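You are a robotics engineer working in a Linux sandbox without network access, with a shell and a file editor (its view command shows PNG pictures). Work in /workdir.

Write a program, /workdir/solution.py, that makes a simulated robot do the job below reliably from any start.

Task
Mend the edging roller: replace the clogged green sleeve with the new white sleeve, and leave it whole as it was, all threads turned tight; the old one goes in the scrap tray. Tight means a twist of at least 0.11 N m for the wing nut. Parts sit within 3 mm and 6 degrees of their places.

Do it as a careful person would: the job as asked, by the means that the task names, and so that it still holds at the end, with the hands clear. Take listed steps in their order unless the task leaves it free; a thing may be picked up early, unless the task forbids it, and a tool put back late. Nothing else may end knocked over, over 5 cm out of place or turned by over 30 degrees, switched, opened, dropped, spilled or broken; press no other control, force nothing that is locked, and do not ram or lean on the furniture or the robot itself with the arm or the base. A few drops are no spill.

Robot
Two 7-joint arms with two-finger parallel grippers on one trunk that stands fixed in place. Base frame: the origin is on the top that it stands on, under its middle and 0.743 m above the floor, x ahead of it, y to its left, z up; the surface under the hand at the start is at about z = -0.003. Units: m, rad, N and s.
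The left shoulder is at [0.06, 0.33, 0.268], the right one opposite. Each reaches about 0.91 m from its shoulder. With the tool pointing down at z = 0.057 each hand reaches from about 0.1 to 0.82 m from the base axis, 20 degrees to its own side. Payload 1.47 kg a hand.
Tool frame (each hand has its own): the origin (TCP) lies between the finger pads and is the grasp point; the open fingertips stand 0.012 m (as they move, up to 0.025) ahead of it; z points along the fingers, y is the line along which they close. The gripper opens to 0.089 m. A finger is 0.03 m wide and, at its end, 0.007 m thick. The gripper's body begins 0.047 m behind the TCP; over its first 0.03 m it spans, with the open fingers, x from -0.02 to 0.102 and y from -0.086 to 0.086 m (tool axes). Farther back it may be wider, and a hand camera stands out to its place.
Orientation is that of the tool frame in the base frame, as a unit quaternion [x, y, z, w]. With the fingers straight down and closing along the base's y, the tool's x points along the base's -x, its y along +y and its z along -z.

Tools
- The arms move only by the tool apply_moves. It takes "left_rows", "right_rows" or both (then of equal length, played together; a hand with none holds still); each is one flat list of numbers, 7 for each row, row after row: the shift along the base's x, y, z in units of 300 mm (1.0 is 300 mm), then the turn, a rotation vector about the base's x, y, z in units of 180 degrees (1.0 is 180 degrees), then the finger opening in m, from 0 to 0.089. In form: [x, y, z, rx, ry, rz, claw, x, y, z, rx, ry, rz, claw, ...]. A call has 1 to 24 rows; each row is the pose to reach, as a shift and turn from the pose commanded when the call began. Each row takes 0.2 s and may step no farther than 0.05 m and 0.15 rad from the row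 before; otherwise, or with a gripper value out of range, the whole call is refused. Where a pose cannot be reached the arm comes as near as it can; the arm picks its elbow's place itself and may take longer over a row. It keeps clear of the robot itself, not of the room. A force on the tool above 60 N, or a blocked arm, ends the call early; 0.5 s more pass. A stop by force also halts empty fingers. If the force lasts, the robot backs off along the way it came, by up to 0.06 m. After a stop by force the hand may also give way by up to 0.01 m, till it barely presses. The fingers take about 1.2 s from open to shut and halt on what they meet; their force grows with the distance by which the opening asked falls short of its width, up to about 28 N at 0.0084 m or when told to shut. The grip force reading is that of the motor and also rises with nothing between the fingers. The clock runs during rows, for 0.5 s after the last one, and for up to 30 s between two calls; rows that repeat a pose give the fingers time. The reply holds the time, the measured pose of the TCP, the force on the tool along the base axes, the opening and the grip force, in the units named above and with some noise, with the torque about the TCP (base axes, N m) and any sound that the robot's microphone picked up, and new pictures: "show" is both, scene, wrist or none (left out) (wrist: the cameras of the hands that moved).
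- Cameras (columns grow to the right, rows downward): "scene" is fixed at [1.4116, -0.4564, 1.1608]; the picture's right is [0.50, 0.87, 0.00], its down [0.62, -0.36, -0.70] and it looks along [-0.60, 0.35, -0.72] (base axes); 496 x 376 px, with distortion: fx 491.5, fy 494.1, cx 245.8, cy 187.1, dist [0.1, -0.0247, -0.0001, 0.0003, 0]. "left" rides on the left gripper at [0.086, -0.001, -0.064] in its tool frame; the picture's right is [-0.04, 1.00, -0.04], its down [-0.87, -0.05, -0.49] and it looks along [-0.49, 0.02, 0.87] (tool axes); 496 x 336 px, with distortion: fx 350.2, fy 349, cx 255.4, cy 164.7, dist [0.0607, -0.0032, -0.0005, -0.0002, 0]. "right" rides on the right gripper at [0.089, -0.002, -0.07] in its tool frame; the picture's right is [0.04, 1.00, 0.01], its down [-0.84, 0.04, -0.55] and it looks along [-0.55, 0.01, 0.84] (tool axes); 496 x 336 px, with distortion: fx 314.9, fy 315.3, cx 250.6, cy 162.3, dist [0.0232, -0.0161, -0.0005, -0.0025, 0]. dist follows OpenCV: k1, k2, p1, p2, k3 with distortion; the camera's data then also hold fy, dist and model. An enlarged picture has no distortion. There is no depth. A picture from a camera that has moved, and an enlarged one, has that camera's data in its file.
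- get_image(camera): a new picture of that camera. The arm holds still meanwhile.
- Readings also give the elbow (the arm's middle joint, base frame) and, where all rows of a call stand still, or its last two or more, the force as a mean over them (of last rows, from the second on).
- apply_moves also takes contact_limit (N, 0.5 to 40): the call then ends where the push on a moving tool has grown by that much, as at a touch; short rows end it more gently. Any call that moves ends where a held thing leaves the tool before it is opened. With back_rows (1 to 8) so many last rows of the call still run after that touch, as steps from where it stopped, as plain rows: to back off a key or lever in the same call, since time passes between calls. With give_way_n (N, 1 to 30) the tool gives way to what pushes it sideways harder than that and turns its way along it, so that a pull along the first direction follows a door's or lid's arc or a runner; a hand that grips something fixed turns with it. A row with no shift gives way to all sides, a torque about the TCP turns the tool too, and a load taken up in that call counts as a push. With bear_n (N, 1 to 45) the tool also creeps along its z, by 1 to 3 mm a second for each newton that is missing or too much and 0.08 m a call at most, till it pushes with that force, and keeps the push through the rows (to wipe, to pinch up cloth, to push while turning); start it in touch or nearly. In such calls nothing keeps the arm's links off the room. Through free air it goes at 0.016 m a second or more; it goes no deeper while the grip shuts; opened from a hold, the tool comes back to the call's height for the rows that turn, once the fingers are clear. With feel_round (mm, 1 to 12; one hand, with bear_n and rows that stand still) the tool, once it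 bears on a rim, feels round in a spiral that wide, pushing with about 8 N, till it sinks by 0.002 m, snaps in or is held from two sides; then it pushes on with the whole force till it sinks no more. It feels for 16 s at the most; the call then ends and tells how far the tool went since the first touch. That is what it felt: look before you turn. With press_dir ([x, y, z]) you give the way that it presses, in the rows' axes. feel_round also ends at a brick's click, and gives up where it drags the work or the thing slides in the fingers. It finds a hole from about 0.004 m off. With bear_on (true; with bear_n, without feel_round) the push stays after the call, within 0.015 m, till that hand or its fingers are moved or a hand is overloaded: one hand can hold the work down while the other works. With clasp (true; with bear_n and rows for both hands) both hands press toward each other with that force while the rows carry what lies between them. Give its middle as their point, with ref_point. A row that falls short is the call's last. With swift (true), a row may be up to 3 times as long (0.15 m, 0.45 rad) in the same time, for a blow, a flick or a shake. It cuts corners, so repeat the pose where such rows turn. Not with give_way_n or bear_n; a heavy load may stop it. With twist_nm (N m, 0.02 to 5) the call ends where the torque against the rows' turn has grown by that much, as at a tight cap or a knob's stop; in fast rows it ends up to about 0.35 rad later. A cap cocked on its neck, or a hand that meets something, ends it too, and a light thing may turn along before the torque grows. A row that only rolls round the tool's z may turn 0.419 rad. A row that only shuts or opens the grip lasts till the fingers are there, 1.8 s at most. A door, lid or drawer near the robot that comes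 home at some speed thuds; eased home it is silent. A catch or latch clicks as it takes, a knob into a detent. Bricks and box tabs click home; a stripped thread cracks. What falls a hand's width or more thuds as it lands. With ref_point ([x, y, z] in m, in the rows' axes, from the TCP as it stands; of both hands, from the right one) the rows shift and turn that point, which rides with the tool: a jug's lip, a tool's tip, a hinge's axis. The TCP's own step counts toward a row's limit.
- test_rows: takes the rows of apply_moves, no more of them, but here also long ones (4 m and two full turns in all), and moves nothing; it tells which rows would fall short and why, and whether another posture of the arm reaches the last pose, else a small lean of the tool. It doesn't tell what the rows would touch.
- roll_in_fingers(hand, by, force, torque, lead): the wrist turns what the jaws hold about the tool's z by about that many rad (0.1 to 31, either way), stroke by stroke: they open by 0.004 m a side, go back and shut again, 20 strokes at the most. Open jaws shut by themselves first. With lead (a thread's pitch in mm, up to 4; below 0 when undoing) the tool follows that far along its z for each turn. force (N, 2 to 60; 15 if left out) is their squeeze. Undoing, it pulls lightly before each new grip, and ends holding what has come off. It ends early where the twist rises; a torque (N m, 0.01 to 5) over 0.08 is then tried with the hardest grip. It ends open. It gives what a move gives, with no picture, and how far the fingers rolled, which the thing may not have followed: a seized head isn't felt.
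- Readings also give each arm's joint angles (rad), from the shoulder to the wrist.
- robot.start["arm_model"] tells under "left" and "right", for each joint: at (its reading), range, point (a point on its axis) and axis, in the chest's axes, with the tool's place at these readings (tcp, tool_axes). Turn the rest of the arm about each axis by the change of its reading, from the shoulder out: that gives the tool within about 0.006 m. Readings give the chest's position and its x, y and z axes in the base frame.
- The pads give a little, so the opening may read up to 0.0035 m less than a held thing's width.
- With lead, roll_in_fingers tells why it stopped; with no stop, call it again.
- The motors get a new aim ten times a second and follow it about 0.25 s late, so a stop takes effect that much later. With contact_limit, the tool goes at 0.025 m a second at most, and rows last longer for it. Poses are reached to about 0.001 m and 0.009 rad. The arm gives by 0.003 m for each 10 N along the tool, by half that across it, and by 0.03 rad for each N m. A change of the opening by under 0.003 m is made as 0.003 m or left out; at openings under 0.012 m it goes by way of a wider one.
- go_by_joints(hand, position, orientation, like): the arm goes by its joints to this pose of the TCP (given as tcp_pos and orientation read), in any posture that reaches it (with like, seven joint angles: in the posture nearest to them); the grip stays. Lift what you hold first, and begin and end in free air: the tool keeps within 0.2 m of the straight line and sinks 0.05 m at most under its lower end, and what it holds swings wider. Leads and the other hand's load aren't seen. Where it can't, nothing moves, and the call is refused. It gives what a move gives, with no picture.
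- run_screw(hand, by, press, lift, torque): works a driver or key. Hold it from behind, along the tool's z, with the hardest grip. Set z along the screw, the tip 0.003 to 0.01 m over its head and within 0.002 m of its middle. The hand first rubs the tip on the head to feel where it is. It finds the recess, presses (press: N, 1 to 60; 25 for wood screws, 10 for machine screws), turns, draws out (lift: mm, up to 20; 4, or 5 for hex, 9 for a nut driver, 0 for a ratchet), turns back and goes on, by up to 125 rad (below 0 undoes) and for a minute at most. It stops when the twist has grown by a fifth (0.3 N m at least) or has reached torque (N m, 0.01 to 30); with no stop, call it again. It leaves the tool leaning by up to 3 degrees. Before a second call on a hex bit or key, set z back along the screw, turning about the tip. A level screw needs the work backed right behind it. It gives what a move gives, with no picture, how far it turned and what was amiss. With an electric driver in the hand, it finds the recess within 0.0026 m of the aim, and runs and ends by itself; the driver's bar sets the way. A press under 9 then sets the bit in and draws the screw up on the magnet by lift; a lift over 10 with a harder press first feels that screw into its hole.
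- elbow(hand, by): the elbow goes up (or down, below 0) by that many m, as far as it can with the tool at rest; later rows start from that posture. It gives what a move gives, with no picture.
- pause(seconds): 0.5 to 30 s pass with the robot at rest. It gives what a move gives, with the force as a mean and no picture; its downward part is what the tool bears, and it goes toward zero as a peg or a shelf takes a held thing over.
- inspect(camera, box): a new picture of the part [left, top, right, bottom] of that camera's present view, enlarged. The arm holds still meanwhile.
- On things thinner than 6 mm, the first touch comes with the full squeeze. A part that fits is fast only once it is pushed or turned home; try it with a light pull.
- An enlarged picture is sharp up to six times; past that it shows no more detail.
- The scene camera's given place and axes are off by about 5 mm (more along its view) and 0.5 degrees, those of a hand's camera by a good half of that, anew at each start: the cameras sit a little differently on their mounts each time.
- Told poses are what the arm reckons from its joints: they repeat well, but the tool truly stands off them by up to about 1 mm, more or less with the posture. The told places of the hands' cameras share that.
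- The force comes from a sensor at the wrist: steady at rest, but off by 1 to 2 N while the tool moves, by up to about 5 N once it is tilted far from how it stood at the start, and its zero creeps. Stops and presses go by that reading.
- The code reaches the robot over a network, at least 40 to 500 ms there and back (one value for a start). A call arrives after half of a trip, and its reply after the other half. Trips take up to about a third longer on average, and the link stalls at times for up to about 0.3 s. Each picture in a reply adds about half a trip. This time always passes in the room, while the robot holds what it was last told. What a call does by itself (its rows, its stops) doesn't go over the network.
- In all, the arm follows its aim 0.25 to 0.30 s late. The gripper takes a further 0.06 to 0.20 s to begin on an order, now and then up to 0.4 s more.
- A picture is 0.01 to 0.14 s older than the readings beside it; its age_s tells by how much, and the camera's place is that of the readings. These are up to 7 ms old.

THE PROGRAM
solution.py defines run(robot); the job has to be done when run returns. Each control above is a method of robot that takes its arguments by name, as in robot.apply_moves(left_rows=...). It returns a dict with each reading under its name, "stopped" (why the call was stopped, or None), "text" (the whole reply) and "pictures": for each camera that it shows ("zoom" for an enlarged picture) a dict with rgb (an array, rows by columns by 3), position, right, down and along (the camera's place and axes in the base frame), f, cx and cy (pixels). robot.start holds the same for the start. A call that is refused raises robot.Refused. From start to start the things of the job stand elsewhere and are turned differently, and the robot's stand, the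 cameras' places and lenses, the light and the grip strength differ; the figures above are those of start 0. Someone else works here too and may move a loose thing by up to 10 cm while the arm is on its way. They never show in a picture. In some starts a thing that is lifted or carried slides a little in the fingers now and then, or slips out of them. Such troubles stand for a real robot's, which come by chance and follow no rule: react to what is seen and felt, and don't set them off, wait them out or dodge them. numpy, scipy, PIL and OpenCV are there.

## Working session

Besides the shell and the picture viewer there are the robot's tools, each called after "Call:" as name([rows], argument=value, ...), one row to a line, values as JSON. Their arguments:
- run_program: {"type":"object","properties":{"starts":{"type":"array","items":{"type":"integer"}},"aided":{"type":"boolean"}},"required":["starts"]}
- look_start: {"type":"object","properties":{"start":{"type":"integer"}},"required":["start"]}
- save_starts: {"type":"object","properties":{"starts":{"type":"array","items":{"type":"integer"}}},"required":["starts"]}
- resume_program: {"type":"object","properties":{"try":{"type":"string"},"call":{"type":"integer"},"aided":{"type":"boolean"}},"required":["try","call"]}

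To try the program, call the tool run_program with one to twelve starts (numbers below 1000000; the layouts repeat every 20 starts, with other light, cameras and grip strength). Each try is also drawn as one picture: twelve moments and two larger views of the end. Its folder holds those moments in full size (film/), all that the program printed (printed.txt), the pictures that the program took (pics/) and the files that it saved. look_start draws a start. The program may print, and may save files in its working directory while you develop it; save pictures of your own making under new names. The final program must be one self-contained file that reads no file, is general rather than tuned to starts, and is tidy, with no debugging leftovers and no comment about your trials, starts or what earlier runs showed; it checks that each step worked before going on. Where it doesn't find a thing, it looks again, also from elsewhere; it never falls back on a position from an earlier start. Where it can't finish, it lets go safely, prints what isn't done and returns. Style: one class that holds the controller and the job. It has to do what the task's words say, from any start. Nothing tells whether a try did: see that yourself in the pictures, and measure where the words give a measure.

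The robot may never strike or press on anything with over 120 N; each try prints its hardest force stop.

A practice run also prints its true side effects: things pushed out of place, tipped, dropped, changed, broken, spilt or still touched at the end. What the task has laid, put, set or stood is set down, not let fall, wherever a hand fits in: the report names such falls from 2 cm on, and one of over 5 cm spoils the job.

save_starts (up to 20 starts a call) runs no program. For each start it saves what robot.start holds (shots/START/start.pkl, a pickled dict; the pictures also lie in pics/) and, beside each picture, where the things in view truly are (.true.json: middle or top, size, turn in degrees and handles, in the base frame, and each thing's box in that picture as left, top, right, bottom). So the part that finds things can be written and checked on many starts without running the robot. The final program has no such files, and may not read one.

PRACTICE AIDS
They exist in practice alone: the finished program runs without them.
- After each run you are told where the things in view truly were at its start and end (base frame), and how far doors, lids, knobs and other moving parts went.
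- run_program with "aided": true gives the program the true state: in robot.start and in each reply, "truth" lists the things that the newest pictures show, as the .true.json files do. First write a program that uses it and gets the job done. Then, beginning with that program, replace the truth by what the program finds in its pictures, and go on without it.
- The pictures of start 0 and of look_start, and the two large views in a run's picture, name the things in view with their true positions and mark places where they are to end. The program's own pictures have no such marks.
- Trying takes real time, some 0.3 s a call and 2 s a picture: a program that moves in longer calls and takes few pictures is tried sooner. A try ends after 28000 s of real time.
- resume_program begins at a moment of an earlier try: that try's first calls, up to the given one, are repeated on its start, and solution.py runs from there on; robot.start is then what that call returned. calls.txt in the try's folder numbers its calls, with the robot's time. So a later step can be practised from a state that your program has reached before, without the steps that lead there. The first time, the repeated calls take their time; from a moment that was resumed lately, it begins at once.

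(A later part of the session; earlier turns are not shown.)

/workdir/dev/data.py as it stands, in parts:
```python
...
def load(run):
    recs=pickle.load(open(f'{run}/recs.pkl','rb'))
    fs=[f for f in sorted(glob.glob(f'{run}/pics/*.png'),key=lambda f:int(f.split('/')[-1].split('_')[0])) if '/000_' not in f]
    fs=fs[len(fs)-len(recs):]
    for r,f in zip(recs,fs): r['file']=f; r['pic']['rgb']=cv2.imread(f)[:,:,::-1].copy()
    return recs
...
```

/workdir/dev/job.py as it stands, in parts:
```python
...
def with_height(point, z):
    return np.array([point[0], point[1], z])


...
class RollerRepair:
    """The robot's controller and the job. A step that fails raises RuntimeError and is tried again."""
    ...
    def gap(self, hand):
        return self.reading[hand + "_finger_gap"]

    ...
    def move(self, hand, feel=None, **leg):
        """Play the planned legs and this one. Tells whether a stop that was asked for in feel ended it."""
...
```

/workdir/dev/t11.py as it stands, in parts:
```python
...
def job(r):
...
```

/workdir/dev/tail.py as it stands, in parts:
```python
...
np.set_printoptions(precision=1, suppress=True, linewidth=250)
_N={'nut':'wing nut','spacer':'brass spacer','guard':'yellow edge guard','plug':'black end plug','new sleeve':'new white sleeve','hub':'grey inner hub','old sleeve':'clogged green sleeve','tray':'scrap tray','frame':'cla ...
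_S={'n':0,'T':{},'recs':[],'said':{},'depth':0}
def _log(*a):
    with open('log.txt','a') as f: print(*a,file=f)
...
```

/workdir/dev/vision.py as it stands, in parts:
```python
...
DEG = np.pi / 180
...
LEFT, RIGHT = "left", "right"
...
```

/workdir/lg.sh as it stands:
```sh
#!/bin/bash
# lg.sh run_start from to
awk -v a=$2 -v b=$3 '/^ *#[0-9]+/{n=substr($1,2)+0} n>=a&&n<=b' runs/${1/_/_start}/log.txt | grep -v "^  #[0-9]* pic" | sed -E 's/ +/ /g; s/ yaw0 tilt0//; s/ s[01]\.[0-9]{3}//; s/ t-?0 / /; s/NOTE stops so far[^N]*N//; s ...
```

```bash
cd /workdir && cat > dev/mkinj.py <<'E'
"""mkinj.py layout:part:where:tilt ... -> prints dev-only code that lets go of a part in mid-air (where: park|bring|mid|tray)"""
import sys,json,glob
A={}
for i in range(20):
    f=sorted(glob.glob(f'shots/{i}/pics/*scene*.true.json'))[0]; t=json.load(open(f))
    t=t if isinstance(t,list) else t.get('things',t)
    A[i]=[x for x in t if x['name']=='clogged green sleeve'][0]['centre'][:2]
C={}
for a in sys.argv[1:]:
    l,p,w,t=a.split(':'); C.setdefault(int(l),[]).append((p.replace('_',' '),w,float(t)))
print(f'''
_A={A}; _C={C}
def _cases():
    if 'cases' not in _S:
        p=_S['T']['clogged green sleeve']['centre'][:2]
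        _S['cases']=list(_C.get(min(_A,key=lambda i:np.linalg.norm(np.subtract(_A[i],p))),[]))
    return _S['cases']
def _drop(self,hand,case):
    _S['cases'].remove(case); _log('INJECT',case); print('inject',case)
    if case[2]: self.move(hand,tilt=self.aim[hand][4]+case[2]*DEG)
    n=self.held[hand]; self.held[hand]=None
    self.move(hand,opening=self.gap(hand)+0.012); self.held[hand]=n
    self.move(hand,opening=0.0,tilt=self.aim[hand][4]-case[2]*DEG)
def _travel(self,hand,position,azimuth=None,opening=None,_g=RollerRepair.travel):
    by=traceback.extract_stack()[-2].name
    for c in _cases():
        if self.held[hand]==c[0] and c[1]=='mid':
            _g(self,hand,with_height((position+self.aim[hand][:3])/2,0)); _drop(self,hand,c)
    _g(self,hand,position,azimuth,opening)
    for c in _cases():
        if self.held[hand]==c[0] and c[1]==by: _drop(self,hand,c)
RollerRepair.travel=_travel
def _face(self,place,_g=RollerRepair.face_tray):
    _g(self,place)
    for c in _cases():
        if self.held[RIGHT]==c[0] and c[1]=='tray': _drop(self,RIGHT,c)
RollerRepair.face_tray=_face
''')
E
cat > inj.sh <<'E'
cd /workdir; (cat dev/vision.py dev/job.py dev/tail.py; python3 dev/mkinj.py "$@") > solution.py; python3 -c "import solution"
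E
chmod +x inj.sh; python3 dev/mkinj.py 0:nut:park:0 | head -3 | cut -c1-700
grep -h -m1 "TRUE old sleeve" runs/015_start10{0,1,2,3}/log.txt
```

```text
_A={0: [0.438, -0.009], 1: [0.527, -0.012], 2: [0.381, 0.025], 3: [0.428, 0.029], 4: [0.45, 0.044], 5: [0.413, -0.002], 6: [0.488, -0.016], 7: [0.48, 0.028], 8: [0.429, 0.018], 9: [0.508, -0.041], 10: [0.4, 0.025], 11: [0.426, -0.016], 12: [0.432, 0.03], 13: [0.418, 0.051], 14: [0.485, -0.039], 15: [0.426, 0.027], 16: [0.466, 0.038], 17: [0.424, 0.044], 18: [0.432, 0.011], 19: [0.411, 0.057]}; _C={0: [('nut', 'park', 0.0)]}
def _cases():
      TRUE old sleeve [438.  -9.  43.] yaw -4.0 tilt 0
      TRUE old sleeve [527. -12.  38.] yaw -5.0 tilt 0
      TRUE old sleeve [381.  25.  43.] yaw 5.0 tilt 0
      TRUE old sleeve [428.  29.  32.] yaw 3.0 tilt 0
```

```bash
cd /workdir && ./inj.sh 0:spacer:park:0 0:guard:park:0 1:spacer:park:30 2:new_sleeve:mid:0 3:new_sleeve:mid:20 4:old_sleeve:tray:0 5:nut:park:0 6:nut:bring:0 7:guard:bring:0 8:plug:bring:0 9:spacer:bring:0 10:new_sleeve:bring:0 11:nut:mid:0 11:plug:park:15
```

```text
(no output)
```

Call:
run_program(starts=[120,121,122,123,124,125,126,127,128,129,130,131], aided=true)

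```text
start 120: the program ran to its end; ended at 914 s after 477 calls; force stops 0; side effects: none; picture: runs/020_start120/film.png
truly, at the start (base frame, m): new white sleeve middle [0.406, 0.105, 0.056], turned 150.0 degrees; black end plug middle [0.438, -0.009, 0.148], turned -4.0 degrees; yellow edge guard middle [0.438, -0.009, 0.166], turned -4.0 degrees; brass spacer middle [0.438, -0.009, 0.178], turned -4.0 degrees; wing nut middle [0.438, -0.009, 0.196], turned 153.0 degrees; clogged green sleeve middle [0.438, -0.009, 0.097], turned -4.0 degrees; roller scrap top [0.781, -0.034, 0.007], turned -4.0 degrees; repair board middle [0.476, -0.012, 0.0], turned -4.0 degrees
truly, at the end (base frame, m): new white sleeve middle [0.439, -0.01, 0.097], turned 156.0 degrees; black end plug middle [0.439, -0.01, 0.147], turned 105.0 degrees; yellow edge guard middle [0.439, -0.01, 0.166], turned -48.0 degrees; brass spacer middle [0.439, -0.01, 0.177], turned 132.0 degrees; wing nut middle [0.439, -0.009, 0.194], turned 4.0 degrees; clogged green sleeve middle [0.769, -0.051, 0.06], turned -22.0 degrees; roller scrap top [0.782, -0.034, 0.007], turned -4.0 degrees
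inject ('spacer', 'park', 0.0)
#118 the spacer slipped out of the fingers
inject ('guard', 'park', 0.0)
#157 the guard slipped out of the fingers
#276 the plug has been moved
calls 477 pics 143 real 2104 cpu 33

start 121: the program ran to its end; ended at 358 s after 283 calls; force stops 0; side effects: roller spacer was dropped, not set down; picture: runs/020_start121/film.png
truly, at the start (base frame, m): new white sleeve middle [0.388, 0.12, 0.05], turned 138.0 degrees; grey inner hub middle [0.527, -0.012, 0.043], turned -5.0 degrees; black end plug middle [0.527, -0.012, 0.134], turned -5.0 degrees; yellow edge guard middle [0.527, -0.012, 0.152], turned -5.0 degrees; brass spacer middle [0.527, -0.012, 0.162], turned -5.0 degrees; wing nut middle [0.527, -0.012, 0.177], turned -5.0 degrees; clogged green sleeve middle [0.527, -0.012, 0.088], turned -5.0 degrees; roller scrap top [0.856, -0.042, 0.005], turned -5.0 degrees; repair board middle [0.558, -0.015, -0.002], turned -5.0 degrees
truly, at the end (base frame, m): new white sleeve middle [0.388, 0.12, 0.05], turned 138.0 degrees; grey inner hub middle [0.527, -0.012, 0.043], turned -5.0 degrees; black end plug middle [0.527, -0.012, 0.134], turned -5.0 degrees; yellow edge guard middle [0.527, -0.013, 0.151], turned -5.0 degrees; brass spacer middle [0.334, -0.217, 0.004], turned 142.0 degrees; wing nut middle [0.488, -0.11, 0.011], turned 93.0 degrees; clogged green sleeve middle [0.527, -0.012, 0.087], turned -5.0 degrees; roller scrap top [0.856, -0.042, 0.005], turned -5.0 degrees; clamped roller frame middle [0.625, -0.021, 0.09], turned -5.0 degrees; repair board middle [0.558, -0.015, -0.002], turned -5.0 degrees; scrap tray middle [0.856, -0.042, 0.017], turned -5.0 degrees
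inject ('spacer', 'park', 30.0)
#125 the spacer slipped out of the fingers
#270 the left hand cannot reach its place
#271 the left hand cannot reach its place
#272 the left hand cannot reach its place
#273 the left hand cannot reach its place
#274 the left hand cannot reach its place
#275 the left hand cannot reach its place
#276 the left hand cannot reach its place
#277 the left hand cannot reach its place
#278 the left hand cannot reach its place
#279 the left hand cannot reach its place
#280 the left hand cannot reach its place
#281 the left hand cannot reach its place
#282 the left hand cannot reach its place
#283 the left hand cannot reach its place
Stopped, as the left hand cannot reach its place. Not done: scrap the old sleeve, fit the new sleeve, fit the plug, fit the guard, fit the spacer, fit the nut, tighten and check the nut.
calls 283 pics 150 real 779 cpu 65

start 122: the program ran to its end; ended at 1131 s after 931 calls; force stops 0; side effects: none; picture: runs/020_start122/film.png
truly, at the start (base frame, m): new white sleeve middle [0.273, 0.141, 0.055], turned 131.0 degrees; yellow edge guard middle [0.381, 0.025, 0.157], turned 5.0 degrees; brass spacer middle [0.381, 0.025, 0.168], turned 5.0 degrees; wing nut middle [0.381, 0.025, 0.183], turned 5.0 degrees; clogged green sleeve middle [0.381, 0.025, 0.093], turned 5.0 degrees; roller scrap top [0.706, 0.056, 0.01], turned 5.0 degrees; clamped roller frame middle [0.48, 0.035, 0.095], turned 5.0 degrees; repair board middle [0.415, 0.029, 0.003], turned 5.0 degrees
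truly, at the end (base frame, m): grey inner hub middle [0.382, 0.025, 0.048], turned 6.0 degrees; black end plug middle [0.173, 0.105, 0.017], turned 139.0 degrees; yellow edge guard middle [0.232, -0.09, 0.012], turned 6.0 degrees; brass spacer middle [0.291, -0.084, 0.01], turned -18.0 degrees; wing nut middle [0.352, -0.078, 0.016], turned 84.0 degrees; clogged green sleeve middle [0.697, 0.04, 0.059], turned -11.0 degrees; roller scrap top [0.706, 0.057, 0.01], turned 6.0 degrees; clamped roller frame middle [0.48, 0.035, 0.095], turned 5.0 degrees; scrap tray middle [0.706, 0.057, 0.021], turned 6.0 degrees; repair board middle [0.415, 0.029, 0.003], turned 5.0 degrees; leaflet middle [0.764, 0.331, 0.132], turned 3.0 degrees
inject ('new sleeve', 'mid', 0.0)
#271 the new sleeve slipped out of the fingers
#491 the left hand cannot reach its place
#492 the left hand cannot reach its place
#544 the left hand cannot reach its place
#545 the left hand cannot reach its place
#597 the left hand cannot reach its place
#642 the left hand cannot reach its place
#692 the left hand cannot reach its place
#693 the left hand cannot reach its place
#745 the left hand cannot reach its place
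#927 the left hand cannot reach its place
#928 the left hand cannot reach its place
#929 the left hand cannot reach its place
#930 the left hand cannot reach its place
#931 the left hand cannot reach its place
Stopped, as the left hand cannot reach its place. Not done: fit the new sleeve, fit the plug, fit the guard, fit the spacer, fit the nut, tighten and check the nut.
calls 931 pics 530 real 2000 cpu 140

start 123: the program ran to its end; ended at 1001 s after 599 calls; force stops 0; side effects: none; picture: runs/020_start123/film.png
truly, at the start (base frame, m): new white sleeve middle [0.294, 0.042, 0.044], turned -135.0 degrees; yellow edge guard middle [0.428, 0.029, 0.141], turned 3.0 degrees; brass spacer middle [0.428, 0.029, 0.151], turned 3.0 degrees; wing nut middle [0.428, 0.029, 0.165], turned 3.0 degrees; clogged green sleeve middle [0.428, 0.029, 0.079], turned 3.0 degrees; roller scrap top [0.749, 0.044, 0.001], turned 3.0 degrees; repair board middle [0.457, 0.03, -0.006], turned 3.0 degrees; clamped roller frame middle [0.522, 0.033, 0.081], turned 3.0 degrees
truly, at the end (base frame, m): new white sleeve middle [0.427, 0.029, 0.079], turned -56.0 degrees; yellow edge guard middle [0.428, 0.029, 0.141], turned -53.0 degrees; brass spacer middle [0.428, 0.029, 0.15], turned -26.0 degrees; wing nut middle [0.427, 0.029, 0.165], turned 86.0 degrees; clogged green sleeve middle [0.738, 0.024, 0.048], turned -17.0 degrees; roller scrap top [0.749, 0.043, 0.001], turned 3.0 degrees; repair board middle [0.456, 0.03, -0.006], turned 3.0 degrees; clamped roller frame middle [0.522, 0.033, 0.081], turned 2.0 degrees
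#132 the guard slipped out of the fingers
#185 the plug slipped out of the fingers
inject ('new sleeve', 'mid', 20.0)
#262 the new sleeve slipped out of the fingers
calls 599 pics 220 real 2309 cpu 51

start 124: the program ran to its end; ended at 448 s after 221 calls; force stops 0; side effects: roller old was dropped, not set down; picture: runs/020_start124/film.png
truly, at the start (base frame, m): new white sleeve middle [0.38, 0.166, 0.052], turned -70.0 degrees; black end plug middle [0.45, 0.044, 0.131], turned 1.0 degrees; yellow edge guard middle [0.45, 0.044, 0.147], turned 1.0 degrees; brass spacer middle [0.45, 0.044, 0.157], turned 1.0 degrees; wing nut middle [0.45, 0.044, 0.173], turned 50.0 degrees; clogged green sleeve middle [0.45, 0.044, 0.087], turned 1.0 degrees; roller scrap top [0.767, 0.05, 0.009], turned 1.0 degrees; repair board middle [0.478, 0.044, 0.002], turned 1.0 degrees; clamped roller frame middle [0.543, 0.045, 0.089], turned 1.0 degrees
truly, at the end (base frame, m): new white sleeve middle [0.38, 0.166, 0.052], turned -70.0 degrees; grey inner hub middle [0.451, 0.044, 0.045], turned 1.0 degrees; black end plug middle [0.234, -0.062, 0.016], turned -91.0 degrees; yellow edge guard middle [0.304, -0.061, 0.011], turned 3.0 degrees; brass spacer middle [0.364, -0.059, 0.009], turned -42.0 degrees; wing nut middle [0.423, -0.057, 0.015], turned 92.0 degrees; clogged green sleeve middle [0.63, -0.072, 0.052], turned -18.0 degrees; roller scrap top [0.767, 0.05, 0.009], turned 1.0 degrees; clamped roller frame middle [0.544, 0.045, 0.089], turned 1.0 degrees; repair board middle [0.478, 0.044, 0.002], turned 1.0 degrees; scrap tray middle [0.767, 0.05, 0.02], turned 1.0 degrees
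inject ('old sleeve', 'tray', 0.0)
#195 the old sleeve slipped out of the fingers
#208 the left hand cannot reach its place
#209 the left hand cannot reach its place
#210 the left hand cannot reach its place
#211 the left hand cannot reach its place
#212 the left hand cannot reach its place
#213 the left hand cannot reach its place
#214 the left hand cannot reach its place
#215 the left hand cannot reach its place
#216 the left hand cannot reach its place
#217 the left hand cannot reach its place
#218 the left hand cannot reach its place
#219 the left hand cannot reach its place
#220 the left hand cannot reach its place
#221 the left hand cannot reach its place
Stopped, as the left hand cannot reach its place. Not done: scrap the old sleeve, fit the new sleeve, fit the plug, fit the guard, fit the spacer, fit the nut, tighten and check the nut.
calls 221 pics 56 real 868 cpu 20

start 125: the program ran to its end; ended at 789 s after 400 calls; force stops 0; side effects: none; picture: runs/020_start125/film.png
truly, at the start (base frame, m): new white sleeve middle [0.252, 0.027, 0.051], turned -175.0 degrees; black end plug middle [0.413, -0.002, 0.132], turned 2.0 degrees; yellow edge guard middle [0.413, -0.002, 0.149], turned 2.0 degrees; brass spacer middle [0.413, -0.002, 0.159], turned 2.0 degrees; wing nut middle [0.413, -0.002, 0.175], turned 180.0 degrees; clogged green sleeve middle [0.413, -0.002, 0.087], turned 2.0 degrees; roller scrap top [0.743, 0.009, 0.008], turned 2.0 degrees; repair board middle [0.439, -0.001, 0.001], turned 2.0 degrees; clamped roller frame middle [0.507, 0.001, 0.089], turned 2.0 degrees
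truly, at the end (base frame, m): new white sleeve middle [0.413, -0.001, 0.087], turned -175.0 degrees; black end plug middle [0.413, -0.001, 0.132], turned -90.0 degrees; yellow edge guard middle [0.413, -0.001, 0.149], turned 5.0 degrees; brass spacer middle [0.413, -0.001, 0.159], turned -30.0 degrees; wing nut middle [0.413, -0.001, 0.174], turned 57.0 degrees; clogged green sleeve middle [0.734, -0.014, 0.056], turned -15.0 degrees; roller scrap top [0.743, 0.009, 0.008], turned 2.0 degrees
inject ('nut', 'park', 0.0)
#97 the nut slipped out of the fingers
calls 400 pics 108 real 1842 cpu 35

start 126: the program ran to its end; ended at 750 s after 413 calls; force stops 0; side effects: none; picture: runs/020_start126/film.png
truly, at the start (base frame, m): new white sleeve middle [0.352, 0.025, 0.055], turned -31.0 degrees; black end plug middle [0.488, -0.016, 0.141], turned -2.0 degrees; yellow edge guard middle [0.488, -0.016, 0.159], turned -2.0 degrees; brass spacer middle [0.488, -0.016, 0.17], turned -2.0 degrees; wing nut middle [0.488, -0.016, 0.188], turned 51.0 degrees; clogged green sleeve middle [0.488, -0.016, 0.093], turned -2.0 degrees; roller scrap top [0.826, -0.025, 0.008], turned -2.0 degrees
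truly, at the end (base frame, m): new white sleeve middle [0.489, -0.016, 0.093], turned -31.0 degrees; black end plug middle [0.489, -0.016, 0.141], turned -91.0 degrees; yellow edge guard middle [0.489, -0.016, 0.159], turned -50.0 degrees; brass spacer middle [0.489, -0.016, 0.17], turned -45.0 degrees; wing nut middle [0.489, -0.016, 0.186], turned 61.0 degrees; clogged green sleeve middle [0.818, -0.038, 0.059], turned -16.0 degrees; roller scrap top [0.826, -0.026, 0.008], turned -2.0 degrees
inject ('nut', 'bring', 0.0)
#316 the nut slipped out of the fingers
calls 413 pics 87 real 1723 cpu 25

start 127: the program ran to its end; ended at 678 s after 406 calls; force stops 0; side effects: none; picture: runs/020_start127/film.png
truly, at the start (base frame, m): new white sleeve middle [0.329, 0.144, 0.044], turned 171.0 degrees; black end plug middle [0.48, 0.028, 0.125], turned 4.0 degrees; yellow edge guard middle [0.48, 0.028, 0.142], turned 4.0 degrees; brass spacer middle [0.48, 0.028, 0.152], turned 4.0 degrees; wing nut middle [0.48, 0.028, 0.168], turned -18.0 degrees; clogged green sleeve middle [0.48, 0.028, 0.08], turned 4.0 degrees; roller scrap top [0.811, 0.049, 0.0], turned 4.0 degrees; repair board middle [0.507, 0.029, -0.007], turned 4.0 degrees; clamped roller frame middle [0.575, 0.034, 0.082], turned 4.0 degrees
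truly, at the end (base frame, m): new white sleeve middle [0.479, 0.027, 0.08], turned 171.0 degrees; black end plug middle [0.479, 0.027, 0.125], turned -86.0 degrees; yellow edge guard middle [0.479, 0.027, 0.142], turned -9.0 degrees; brass spacer middle [0.479, 0.028, 0.152], turned -39.0 degrees; wing nut middle [0.48, 0.028, 0.167], turned 25.0 degrees; clogged green sleeve middle [0.807, 0.033, 0.048], turned -10.0 degrees; roller scrap top [0.811, 0.049, 0.0], turned 4.0 degrees
inject ('guard', 'bring', 0.0)
#285 the guard slipped out of the fingers
calls 406 pics 119 real 1554 cpu 32

start 128: the program ran to its end; ended at 831 s after 418 calls; force stops 0; side effects: none; picture: runs/020_start128/film.png
truly, at the start (base frame, m): new white sleeve middle [0.357, 0.114, 0.055], turned -15.0 degrees; yellow edge guard middle [0.429, 0.018, 0.163], turned 2.0 degrees; brass spacer middle [0.429, 0.018, 0.174], turned 2.0 degrees; wing nut middle [0.429, 0.018, 0.191], turned 22.0 degrees; clogged green sleeve middle [0.429, 0.018, 0.094], turned 2.0 degrees; roller scrap top [0.763, 0.031, 0.006], turned 2.0 degrees; repair board middle [0.467, 0.02, -0.001], turned 2.0 degrees; clamped roller frame middle [0.533, 0.022, 0.097], turned 2.0 degrees
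truly, at the end (base frame, m): new white sleeve middle [0.429, 0.017, 0.094], turned -15.0 degrees; yellow edge guard middle [0.429, 0.017, 0.163], turned -21.0 degrees; brass spacer middle [0.429, 0.017, 0.174], turned -42.0 degrees; wing nut middle [0.429, 0.018, 0.19], turned 60.0 degrees; clogged green sleeve middle [0.755, 0.012, 0.058], turned -15.0 degrees; roller scrap top [0.763, 0.031, 0.006], turned 2.0 degrees; repair board middle [0.467, 0.02, -0.001], turned 2.0 degrees
inject ('plug', 'bring', 0.0)
#235 the plug slipped out of the fingers
#342 the wing nut is not on the axle
calls 418 pics 112 real 2144 cpu 30

start 129: the program ran to its end; ended at 802 s after 428 calls; force stops 0; side effects: none; picture: runs/020_start129/film.png
truly, at the start (base frame, m): new white sleeve middle [0.441, 0.084, 0.055], turned -31.0 degrees; grey inner hub middle [0.508, -0.041, 0.048], turned -4.0 degrees; black end plug middle [0.508, -0.041, 0.143], turned -4.0 degrees; yellow edge guard middle [0.508, -0.041, 0.161], turned -4.0 degrees; brass spacer middle [0.508, -0.041, 0.171], turned -4.0 degrees; wing nut middle [0.508, -0.041, 0.188], turned -50.0 degrees; clogged green sleeve middle [0.508, -0.041, 0.094], turned -4.0 degrees; roller scrap top [0.842, -0.062, 0.008], turned -4.0 degrees
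truly, at the end (base frame, m): new white sleeve middle [0.509, -0.042, 0.094], turned 7.0 degrees; grey inner hub middle [0.509, -0.042, 0.048], turned 28.0 degrees; black end plug middle [0.509, -0.042, 0.143], turned 146.0 degrees; yellow edge guard middle [0.51, -0.042, 0.16], turned -46.0 degrees; brass spacer middle [0.51, -0.042, 0.171], turned -46.0 degrees; wing nut middle [0.509, -0.042, 0.188], turned 132.0 degrees; clogged green sleeve middle [0.834, -0.08, 0.059], turned -19.0 degrees; roller scrap top [0.842, -0.062, 0.008], turned -4.0 degrees
inject ('spacer', 'bring', 0.0)
#305 the spacer slipped out of the fingers
calls 428 pics 90 real 2027 cpu 26

start 130: the program ran to its end; ended at 591 s after 397 calls; force stops 0; side effects: none; picture: runs/020_start130/film.png
truly, at the start (base frame, m): new white sleeve middle [0.292, 0.072, 0.049], turned -44.0 degrees; yellow edge guard middle [0.4, 0.025, 0.154], turned 5.0 degrees; brass spacer middle [0.4, 0.025, 0.165], turned 5.0 degrees; wing nut middle [0.4, 0.025, 0.183], turned 169.0 degrees; clogged green sleeve middle [0.4, 0.025, 0.088], turned 5.0 degrees; roller scrap top [0.733, 0.052, 0.002], turned 5.0 degrees; clamped roller frame middle [0.502, 0.033, 0.09], turned 5.0 degrees; repair board middle [0.435, 0.028, -0.005], turned 5.0 degrees
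truly, at the end (base frame, m): new white sleeve middle [0.388, 0.029, 0.101], turned -46.0 degrees; grey inner hub middle [0.4, 0.024, 0.042], turned 5.0 degrees; black end plug middle [0.192, 0.106, 0.01], turned 78.0 degrees; yellow edge guard middle [0.249, -0.089, 0.004], turned 5.0 degrees; brass spacer middle [0.309, -0.084, 0.003], turned -40.0 degrees; wing nut middle [0.359, -0.079, 0.008], turned -95.0 degrees; clogged green sleeve middle [0.728, 0.033, 0.053], turned -12.0 degrees; roller scrap top [0.733, 0.052, 0.002], turned 5.0 degrees; clamped roller frame middle [0.502, 0.033, 0.09], turned 5.0 degrees; scrap tray middle [0.733, 0.052, 0.012], turned 5.0 degrees; repair board middle [0.435, 0.028, -0.005], turned 5.0 degrees; leaflet middle [0.765, 0.32, 0.125], turned 7.0 degrees
inject ('new sleeve', 'bring', 0.0)
#219 the new sleeve slipped out of the fingers
#384 the left hand cannot reach its place
#385 the left hand cannot reach its place
#386 the left hand cannot reach its place
#387 the left hand cannot reach its place
#388 the left hand cannot reach its place
#389 the left hand cannot reach its place
#390 the left hand cannot reach its place
#391 the left hand cannot reach its place
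#392 the left hand cannot reach its place
#393 the left hand cannot reach its place
#394 the left hand cannot reach its place
#395 the left hand cannot reach its place
#396 the left hand cannot reach its place
#397 the left hand cannot reach its place
Stopped, as the left hand cannot reach its place. Not done: fit the new sleeve, fit the plug, fit the guard, fit the spacer, fit the nut, tighten and check the nut.
calls 397 pics 189 real 1075 cpu 51

start 131: the program ran to its end; ended at 1185 s after 705 calls; force stops 0; side effects: none; picture: runs/020_start131/film.png
truly, at the start (base frame, m): new white sleeve middle [0.351, 0.087, 0.051], turned 164.0 degrees; grey inner hub middle [0.426, -0.016, 0.044], turned -7.0 degrees; black end plug middle [0.426, -0.016, 0.138], turned -7.0 degrees; yellow edge guard middle [0.426, -0.016, 0.156], turned -7.0 degrees; brass spacer middle [0.426, -0.016, 0.166], turned -7.0 degrees; wing nut middle [0.426, -0.016, 0.182], turned -7.0 degrees; clogged green sleeve middle [0.426, -0.016, 0.089], turned -7.0 degrees; roller scrap top [0.762, -0.055, 0.004], turned -7.0 degrees; repair board middle [0.459, -0.02, -0.003], turned -7.0 degrees; clamped roller frame middle [0.527, -0.028, 0.092], turned -7.0 degrees
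truly, at the end (base frame, m): new white sleeve middle [0.424, -0.016, 0.089], turned 164.0 degrees; grey inner hub middle [0.425, -0.016, 0.044], turned -8.0 degrees; black end plug middle [0.239, -0.239, 0.006], turned 152.0 degrees; yellow edge guard middle [0.304, -0.103, 0.006], turned -41.0 degrees; brass spacer middle [0.364, -0.11, 0.004], turned -170.0 degrees; clogged green sleeve middle [0.746, -0.07, 0.055], turned -29.0 degrees
inject ('nut', 'mid', 0.0)
#104 the nut slipped out of the fingers
inject ('plug', 'park', 15.0)
#272 the plug slipped out of the fingers
#483 the plug has been moved
#503 the plug has been moved
#523 the plug has been moved
#543 the plug has been moved
#563 the plug has been moved
#583 the plug has been moved
#603 the plug has been moved
#623 the plug has been moved
#643 the plug has been moved
#663 the plug has been moved
#683 the plug has been moved
#703 the plug has been moved
Stopped, as the plug has been moved. Not done: fit the plug, fit the guard, fit the spacer, fit the nut, tighten and check the nut.
calls 705 pics 280 real 1927 cpu 77
```

```bash
cd /workdir; ./lg.sh 020_121 123 273 130 | grep -v "None 0\.\|> is_other" | head -90; grep -A1 "#270 " runs/020_start121/log.txt | cut -c1-600 | head -3
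```

```text
 #123 218s L [ 428.1 -105. 238.6] az-174 t30 F [-0.2 0.2 -0.4] Tz 0.02 gap 17.6 
 TRUE spacer [ 417. -106. 209.] yaw 123.0 tilt 30
 #124 219s L [ 428.3 -104.9 238.4] az-174 t30 F [-0.3 0.2 -0.2] Tz 0.02 gap 29.4 NOTE heard: thud
 TRUE spacer [ 334. -217. -8.] yaw 142.0 tilt 90
 #125 220s L [ 429. -104.3 239. ] az-174 F [0. 0.1 0.1] Tz 0.0 gap 0.0 
> mark_lost (spacer [ 428. -104.9 238.4 -3037.7 0. 0. ])
FAIL #125 park the spacer slipped out of the fingers
> free_left_hand ()
 #126 222s L [ 428.3 -104.8 238. ] az-174 F [ 0.1 0.3 -0.1] Tz -0.01 gap 19.8 
 #127 225s L [349.8 270.1 350.1] az-157 F [0. 0.5 0.1] Tz 0.0 gap 19.8 
> find_lost ()
> find_on_axle (spacer)
 #128 228s L [526.2 -13.2 238.4] az-157 F [0. 0.4 0. ] Tz -0.01 gap 89.0 
> search (spacer [ 428. -104.9 1. ])
 #135 232s L [428.6 -50.1 338.9] az179 F [0.2 0.4 0.2] Tz -0.01 gap 89.0 
 = sight (spacer [ 508. -104.9 9.7] 0.04 90 0.7 left) -> at[496.4 -72.9 9.7] yaw176 tilt90 q0.57 sc0.60 0.52
 = sight (spacer [496.7 -68.4 9.7]) -> at[497.5 -72.8 9.7] yaw176 tilt90 q0.58 sc0.62 0.64
 #143 238s L [497.6 -68.2 238.7] az-132 F [0. 0.5 0.3] Tz -0.01 gap 89.0 
 = examine (spacer at[497.5 -72.8 9.7] yaw176 tilt90 q0.58 sc0.62) -> None 
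 #146 241s L [427.9 -49.6 338.4] az179 F [-0.1 0.6 0.2] Tz -0.01 gap 89.0 
 = sight (spacer [508. -24.9 9.7] 0.04 90 0.7 left) -> at[499.2 -55.7 9.7] yaw-4 tilt90 q0.38 sc0.46 0.55
 = sight (spacer [498.9 -60.1 9.7]) -> at[491.7 -72.3 9.7] yaw175 tilt90 q0.53 sc0.62 0.51
 #152 246s L [491.8 -67.9 238.3] az-133 F [0.1 0.6 0.1] Tz -0.01 gap 89.0 
 = examine (spacer at[491.7 -72.3 9.7] yaw175 tilt90 q0.53 sc0.62) -> None 
 #155 248s L [427.1 -49.8 337.6] az-91 F [0.1 0.5 0.1] Tz -0.01 gap 89.0 
 = sight (spacer [428. -24.9 9.7] 0.04 90 0.7 left) -> at[459.6 -49.9 9.7] yaw87 tilt90 q0.36 sc0.33 0.54
 = sight (spacer [508. -24.9 9.7] 0.04 90 0.7 left) -> at[492. 2. 9.7] yaw54 tilt90 q0.41 sc0.43 0.45
 #164 255s L [428.1 -50.2 338. ] az-1 F [0.1 0.4 0.1] Tz -0.02 gap 89.0 
 = sight (spacer [ 348. -184.9 9.7] 0.04 90 0.7 left) -> at[ 333.6 -220.6 9.7] yaw142 tilt90 q0.55 sc0.42 0.39
 = sight (spacer [ 336.3 -217.1 9.7]) -> at[ 333.7 -220.6 9.7] yaw142 tilt90 q0.60 sc0.41 0.39
 #174 264s L [ 336.7 -217.3 238.6] az-153 F [-0.1 0.7 0.2] Tz -0.02 gap 89.0 
 = sight (spacer [ 333.9 -217.3 1.5]) -> at[ 331.2 -220.8 1.5] yaw143 tilt90 q0.73 sc0.60 0.54
 #177 267s L [ 334.4 -217.5 238.6] az27 F [-0.1 0.6 0.1] Tz -0.01 gap 89.0 
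 = sight (spacer [ 332.3 -218.5 1.5]) -> at[ 329.6 -221.9 1.5] yaw142 tilt90 q0.62 sc0.53 0.43
 = examine (spacer at[ 333.7 -220.6 9.7] yaw142 tilt90 q0.60 sc0.41) -> at[ 330.4 -221.3 5.1] yaw142 tilt90 q0.58 s0.986 sc0.53 
> take_off (guard)
> find (new sleeve)
 #180 271s L [387.9 120.1 238.8] az-123 F [0. 0.4 0.3] Tz -0.01 gap 89.0 
> swing (left [387.5 119.7 288.4] -2.142 0 (1.672 -0.513 -0.955 2.272 -0.44 1.218))
 #181 272s L [387.4 119.5 288.2] az-123 F [ 0.3 0.2 -0.1] Tz -0.02 gap 89.0 J [ 1.6 -0.5 -0.9 2.2 -0.4 1.3 -1.2]
> swing (left [387.5 119.7 288.4] -2.142 0 None)
 #182 274s L [387.5 119.7 288.5] az-123 F [0.3 0.2 0.1] Tz -0.01 gap 89.0 J [ 0.6 -0.3 0. 2.2 0. 1.3 -1.6]
 #183 275s L [387.4 119.8 237.7] az-123 F [-0.2 0.4 0. ] Tz -0.01 gap 89.0 
 = sight (new sleeve [387.5 119.7 50.3] 0.012 0 1 left) -> at[387.4 119.6 1. ] yaw3 tilt0 q0.95 sc0.75 0.7
> find (nut)
 #186 278s L [ 488.4 -111.2 238. ] az-136 F [0. 0.4 0.2] Tz -0.02 gap 89.0 
 = sight (nut [ 488.2 -111.4 6.6] 0.012 0 1 left) -> at[ 488.1 -111.2 1. ] yaw93 tilt0 q0.70 sc0.52 0.44
 = sight (nut [ 488.2 -111.4 8.9] 0.012 120 1 left) -> at[ 488.1 -111.1 11.7] yaw149 tilt120 q0.18 sc0.27 0.31
> find (spacer)
 #189 282s L [ 329.8 -221.5 238.7] az-154 F [0.2 0.3 0.2] Tz -0.01 gap 89.0 
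> search (spacer [ 330.4 -221.3 5.1])
 #192 285s L [330. -49.7 338.3] az170 F [0.3 0.5 0.1] Tz -0.01 gap 89.0 
 #201 293s L [330.4 -49.7 338.1] az-10 F [0.1 0.6 0. ] Tz -0.01 gap 89.0 
 #206 297s L [330.1 -49.7 338. ] az81 F [-0.1 0.4 0.1] Tz -0.01 gap 89.0 
 = sight (spacer [ 330.4 -221.3 9.7] 0.04 90 0.7 left) -> at[ 331.8 -219.1 9.7] yaw142 tilt90 q0.58 sc0.41 0.37
 #226 313s L [330.1 -50. 338.8] az170 F [ 0.1 0.5 -0.1] Tz -0.02 gap 89.0 
 = sight (spacer [490.4 -61.3 9.7] 0.04 90 0.7 left) -> at[495.6 -72.5 9.7] yaw173 tilt90 q0.34 sc0.38 0.62
 = sight (spacer [496.2 -68.1 9.7]) -> at[495.9 -72.1 9.7] yaw175 tilt90 q0.53 sc0.57 0.59
 #248 329s L [496.3 -67.4 238.7] az-132 F [0.2 0.3 0. ] Tz -0.01 gap 89.0 
 = examine (spacer at[495.9 -72.1 9.7] yaw175 tilt90 q0.53 sc0.57) -> None 
 #251 332s L [330.7 -50. 338.7] az170 F [0.1 0.4 0.2] Tz -0.01 gap 89.0 
 = sight (spacer [570.4 -61.3 9.7] 0.04 90 0.7 left) -> at[604.5 -72.8 9.7] yaw175 tilt90 q0.62 sc0.52 0.59
 = sight (spacer [604.9 -68.3 9.7]) -> at[614.1 -73.6 9.7] yaw175 tilt90 q0.60 sc0.53 0.57
 #267 344s L [614.2 -69.1 238.3] az-126 F [0.4 0.3 0. ] Tz -0.01 gap 89.0 
 = examine (spacer at[614.1 -73.6 9.7] yaw175 tilt90 q0.60 sc0.53) -> None 
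 #270 345s L [614.2 -68.8 251.6] az-126 F [0.1 0.7 0. ] Tz 0.0 gap 89.0 NOTE left hand out of reach, approached as far as the arm 
FAIL #270 search the left hand cannot reach its place
> free_left_hand ()
 #271 346s L [612.9 -68.6 253.8] az-126 F [0.3 0.4 0.3] Tz -0.01 gap 89.0 NOTE left hand out of reach, approached as far as the ar
FAIL #271 free_left_hand the left hand cannot reach its place
> free_left_hand ()
 #272 347s L [612. -67.6 257.3] az-126 F [ 0.1 0.5 -0.1] Tz -0.01 gap 89.0 NOTE left hand out of reach, approached as far as the a
FAIL #272 free_left_hand the left hand cannot reach its place
> free_left_hand ()
 #273 348s L [610.4 -66.2 263.5] az-126 F [0.1 0.4 0.1] Tz -0.01 gap 89.0 NOTE left hand out of reach, approached as far as the ar
FAIL #273 free_left_hand the left hand cannot reach its place
> free_left_hand ()
  #270 345s L [614.2 -68.8 251.6] az-126 t0 F [0.1 0.7 0. ] Tz 0.0 gap 89.0  NOTE left hand out of reach, approached as far as the arm can: row 1 (row 1: the arm is stretched; short by 0.02 m and 0.0 rad)
FAIL #270 search the left hand cannot reach its place
> free_left_hand ()
```

```bash
cd /workdir && ./lg.sh 020_122 268 272 130 | grep TRUE; grep "TRUE new sleeve" runs/020_start122/log.txt | tail -3; echo; ./lg.sh 020_130 217 235 140 | grep -v "> is_other" | head -30; echo; grep "TRUE plug" runs/020_start131/log.txt | tail -3;  ./lg.sh 020_131 484 504 140 | grep "= \|FAIL"; echo; ./lg.sh 020_128 325 360 140 | grep -v "None 0"
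```

```text
 TRUE new sleeve [328. 83. 208.] yaw 131.0 tilt 0
 TRUE new sleeve [275. 218. -5.] yaw -79.0 tilt 139
 TRUE new sleeve [302. 238. -7.] yaw -93.0 tilt 90
      TRUE new sleeve [328.  83. 208.] yaw 131.0 tilt 0
      TRUE new sleeve [275. 218.  -5.] yaw -79.0 tilt 139
      TRUE new sleeve [302. 238.  -7.] yaw -93.0 tilt 90

 #217 424s L [400. 24.3 311.3] az-162 F [ 0.1 0.2 -0.9] Tz -0.01 gap 55.2 
 TRUE new sleeve [400. 25. 206.] yaw -44.0 tilt 0
INJECT ('new sleeve', 'bring', 0.0)
 #218 425s L [399.8 24.4 311.3] az-162 F [ 0. 0.1 -0.4] Tz -0.01 gap 67.2 NOTE heard: thud
 TRUE new sleeve [388. 29. 47.] yaw -46.0 tilt 4
 #219 427s L [399.8 24.4 311.1] az-162 F [ 0.1 0.1 -0.6] Tz -0.02 gap 0.0 
> mark_lost (new sleeve [ 399.8 24.4 311.3 -2826.3 0. 0. ])
FAIL #219 bring the new sleeve slipped out of the fingers
> free_left_hand ()
 #220 428s L [399.8 24.4 311.1] az-162 F [ 0.3 0.1 -0.6] Tz -0.01 gap 19.9 
 #221 431s L [349.8 269.9 349.9] az-157 F [ 0.2 0.1 -0.4] Tz -0.01 gap 19.9 
> find_lost ()
> find_on_axle (new sleeve)
 #222 434s L [399.7 24.6 241.3] az-157 F [ 0.1 0.1 -0.4] Tz -0.01 gap 88.8 
 = sight (new sleeve [399.8 24.4 87.9]) -> None 0.29
 = sight (new sleeve [399.8 24.4 92. ]) -> None 0.28
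 = sight (new sleeve [399.8 24.4 96.1]) -> at[388.2 31.3 44.9] yaw-0 tilt0 q0.36 sc0.30 0.3
 = sight (new sleeve [399.8 24.4 100.2]) -> None 0.2
 #227 437s L [388. 31.3 242.5] az-132 F [ 0. 0.1 -0.2] Tz -0.01 gap 88.8 
 = sight (new sleeve [385.2 30.6 99.1]) -> at[385.3 30.4 47.9] q0.53 sc0.38 0.38
 #230 440s L [385.4 30.7 242. ] az47 F [ 0.2 0.2 -0.3] Tz -0.01 gap 88.8 
 = sight (new sleeve [383.6 27.8 96.1]) -> at[383.8 26.9 45. ] yaw-0 tilt0 q0.36 sc0.31 0.36
 = examine (new sleeve at[388.2 31.3 44.9] yaw-0 tilt0 q0.36 sc0.30) -> None 
> search (new sleeve [399.8 24.4 -2.1])
 #233 445s L [399.4 24.1 342. ] az-177 F [ 0.1 0.1 -0.1] Tz -0.01 gap 88.8 
 = sight (new sleeve [399.8 24.4 49. ] 0.04 0 0.7 left) -> None 0.25
 = sight (new sleeve [399.8 24.4 25.5] 0.04 90 0.7 left) -> at[344.4 20.9 25.5] yaw95 tilt90 q0.43 sc0.45 0.44

      TRUE plug [232. -92. 201.] yaw -94.0 tilt 15
      TRUE plug [ 227. -225.  -13.] yaw 148.0 tilt 48
      TRUE plug [ 239. -239.   -6.] yaw 152.0 tilt 0
 = sight (plug [ 237.8 -237.6 7.3] 0.012 0 1 left) -> at[ 237.7 -237.8 -4.4] yaw-6 tilt0 q0.92 sc0.62 0.59
 = sight (plug [ 237.7 -237.8 7.3]) -> at[ 237.5 -238.4 -4.4] yaw-7 tilt0 q0.80 sc0.50 0.51
 = sight (plug [ 237.5 -238.4 7.3]) -> None 0.36
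FAIL #503 pick_up the plug has been moved

 #325 620s L [373.2 -84.8 91.1] az-94 F [ 0.4 -0.4 0.2] Tz 0.02 gap 26.7 
 = sight (nut [372.7 -84.9 8.4]) -> at[373. -84.7 2.4] yaw85 tilt0 q0.83 sc0.61 0.52
 #327 622s L [373.3 -84.6 71.4] az-94 F [ 0. -0.1 0.2] Tz 0.04 gap 26.7 
 #328 624s L [373.2 -85.2 40.9] az-94 F [ 0.2 -0.2 0.1] Tz 0.04 gap 26.7 
 = sight (nut [373. -84.7 8.4]) -> at[373. -84.6 2.4] yaw156 tilt0 q0.55 sc0.42 0.46
 #330 627s L [373.2 -85.2 41. ] az-94 F [ 0.2 -0.1 0.1] Tz 0.04 gap 3.2 
 #331 631s L [429.6 18.2 253.9] az40 F [ 0. -0.1 0. ] Tz 0.03 gap 3.2 
 TRUE nut [429. 18. 215.] yaw 40.0 tilt 0
 #332 632s L [429.9 17.9 245.1] az40 F [-0.1 -0.1 0.2] Tz 0.04 gap 3.2 
 TRUE nut [429. 17. 206.] yaw 39.0 tilt 0
 #333 635s L [430. 18.1 228.1] az40 F [ 0. -0.3 0.1] Tz 0.04 gap 3.2 STOP
 TRUE nut [429. 18. 189.] yaw 39.0 tilt 1
 #334 637s L [430.3 17.6 228.2] az40 F [ 0. -0.4 0.1] Tz 0.05 gap 3.5 STOP
 TRUE nut [429. 17. 189.] yaw 40.0 tilt 3
> feel_for_hole (3)
 #335 643s L [428.7 18.5 223.6] az40 F [ 0.2 -0.7 0.3] Tz 0.03 gap 3.2 STOP NOTE the left tool went since the first touch: [-0.0004, 0.0004,
 TRUE nut [429. 18. 185.] yaw 40.0 tilt 0
 #336 644s L [429. 18.1 223.7] az40 F [ 0.9 -0.9 0.1] Tz 0.03 gap 3.2 
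 #337 646s L [429. 18.4 224.4] az40 F [ 0.1 -0.3 0. ] Tz 0.04 gap 22.7 
 #338 647s L [428.8 18.2 249.8] az40 F [ 0. -0.2 0. ] Tz 0.03 gap 22.7 
> tighten_nut ()
> grip_nut ()
> check_stack ()
 #339 648s L [429. 17.6 251.7] az50 F [ 0.1 -0.4 0.1] Tz 0.03 gap 70.0 
 #341 652s L [428.9 17.6 251.3] az-130 F [ 0.1 -0.1 0.1] Tz 0.03 gap 70.0 
 refine spacer at[429.3 17.2 2.1] q0.69 0.47
> mark_lost (nut [429.3 17.2 2.4])
FAIL #342 read_nut the wing nut is not on the axle
> free_left_hand ()
 #343 656s L [349.6 269.4 349.9] az-130 F [-0.1 -0.4 0.3] Tz 0.04 gap 70.0 
> find_lost ()
> find_on_axle (nut)
 #344 659s L [429. 16.8 251.2] az-130 F [ 0.1 -0.3 0. ] Tz 0.04 gap 88.7 
 = sight (nut [429.3 17.2 185.9]) -> at[431. 20.1 179.9] yaw39 tilt0 q0.51 sc0.39 0.39
 = sight (nut [429.3 17.2 190.1]) -> at[429.2 17.9 184.1] yaw40 tilt0 q0.77 sc0.57 0.56
 = sight (nut [429.3 17.2 194.3]) -> at[427.1 15.7 188.3] yaw40 tilt0 q0.70 sc0.52 0.47
 #348 663s L [429. 18.2 251.4] az-130 F [ 0. -0.4 0. ] Tz 0.03 gap 88.7 
 = sight (nut [429.2 18.3 190.1]) -> at[429.2 18.2 184.1] yaw40 tilt0 q0.76 sc0.56 0.53
 #351 667s L [429.1 18.4 250.9] az50 F [ 0.1 -0.3 0. ] Tz 0.04 gap 88.7 
 = sight (nut [429.6 18.8 192.6]) -> at[429.7 19. 186.7] yaw40 tilt0 q0.80 sc0.56 0.52
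 = examine (nut at[429.2 17.9 184.1] yaw40 tilt0 q0.77 sc0.57) -> at[428.8 17.9 184.7] yaw40 tilt0 q0.77 s1.050 sc0.56 
> tighten_nut ()
> grip_nut ()
> check_stack ()
 #354 670s L [429.1 17.4 251.8] az50 F [ 0.2 -0.2 -0.1] Tz 0.04 gap 70.0 
 #356 673s L [428.9 17.2 251.4] az-130 F [ 0.2 -0.3 0. ] Tz 0.03 gap 70.0 
 refine spacer at[429.1 17.4 1.9] q0.64 0.44
 = read_nut ((view view)) -> at[428.8 17.9 184.4] yaw40 tilt0 q0.77 
 #358 678s L [428.7 17.2 251.1] az40 F [ 0.1 -0.3 0.1] Tz 0.03 gap 19.5 
 #359 680s L [429.1 17.6 222.8] az40 F [ 0.1 -0.4 0. ] Tz 0.04 gap 19.5 
 #360 682s L [428.9 17.7 223.1] az40 F [-0.6 0.3 0.3] Tz 0.04 gap 3.2 
```

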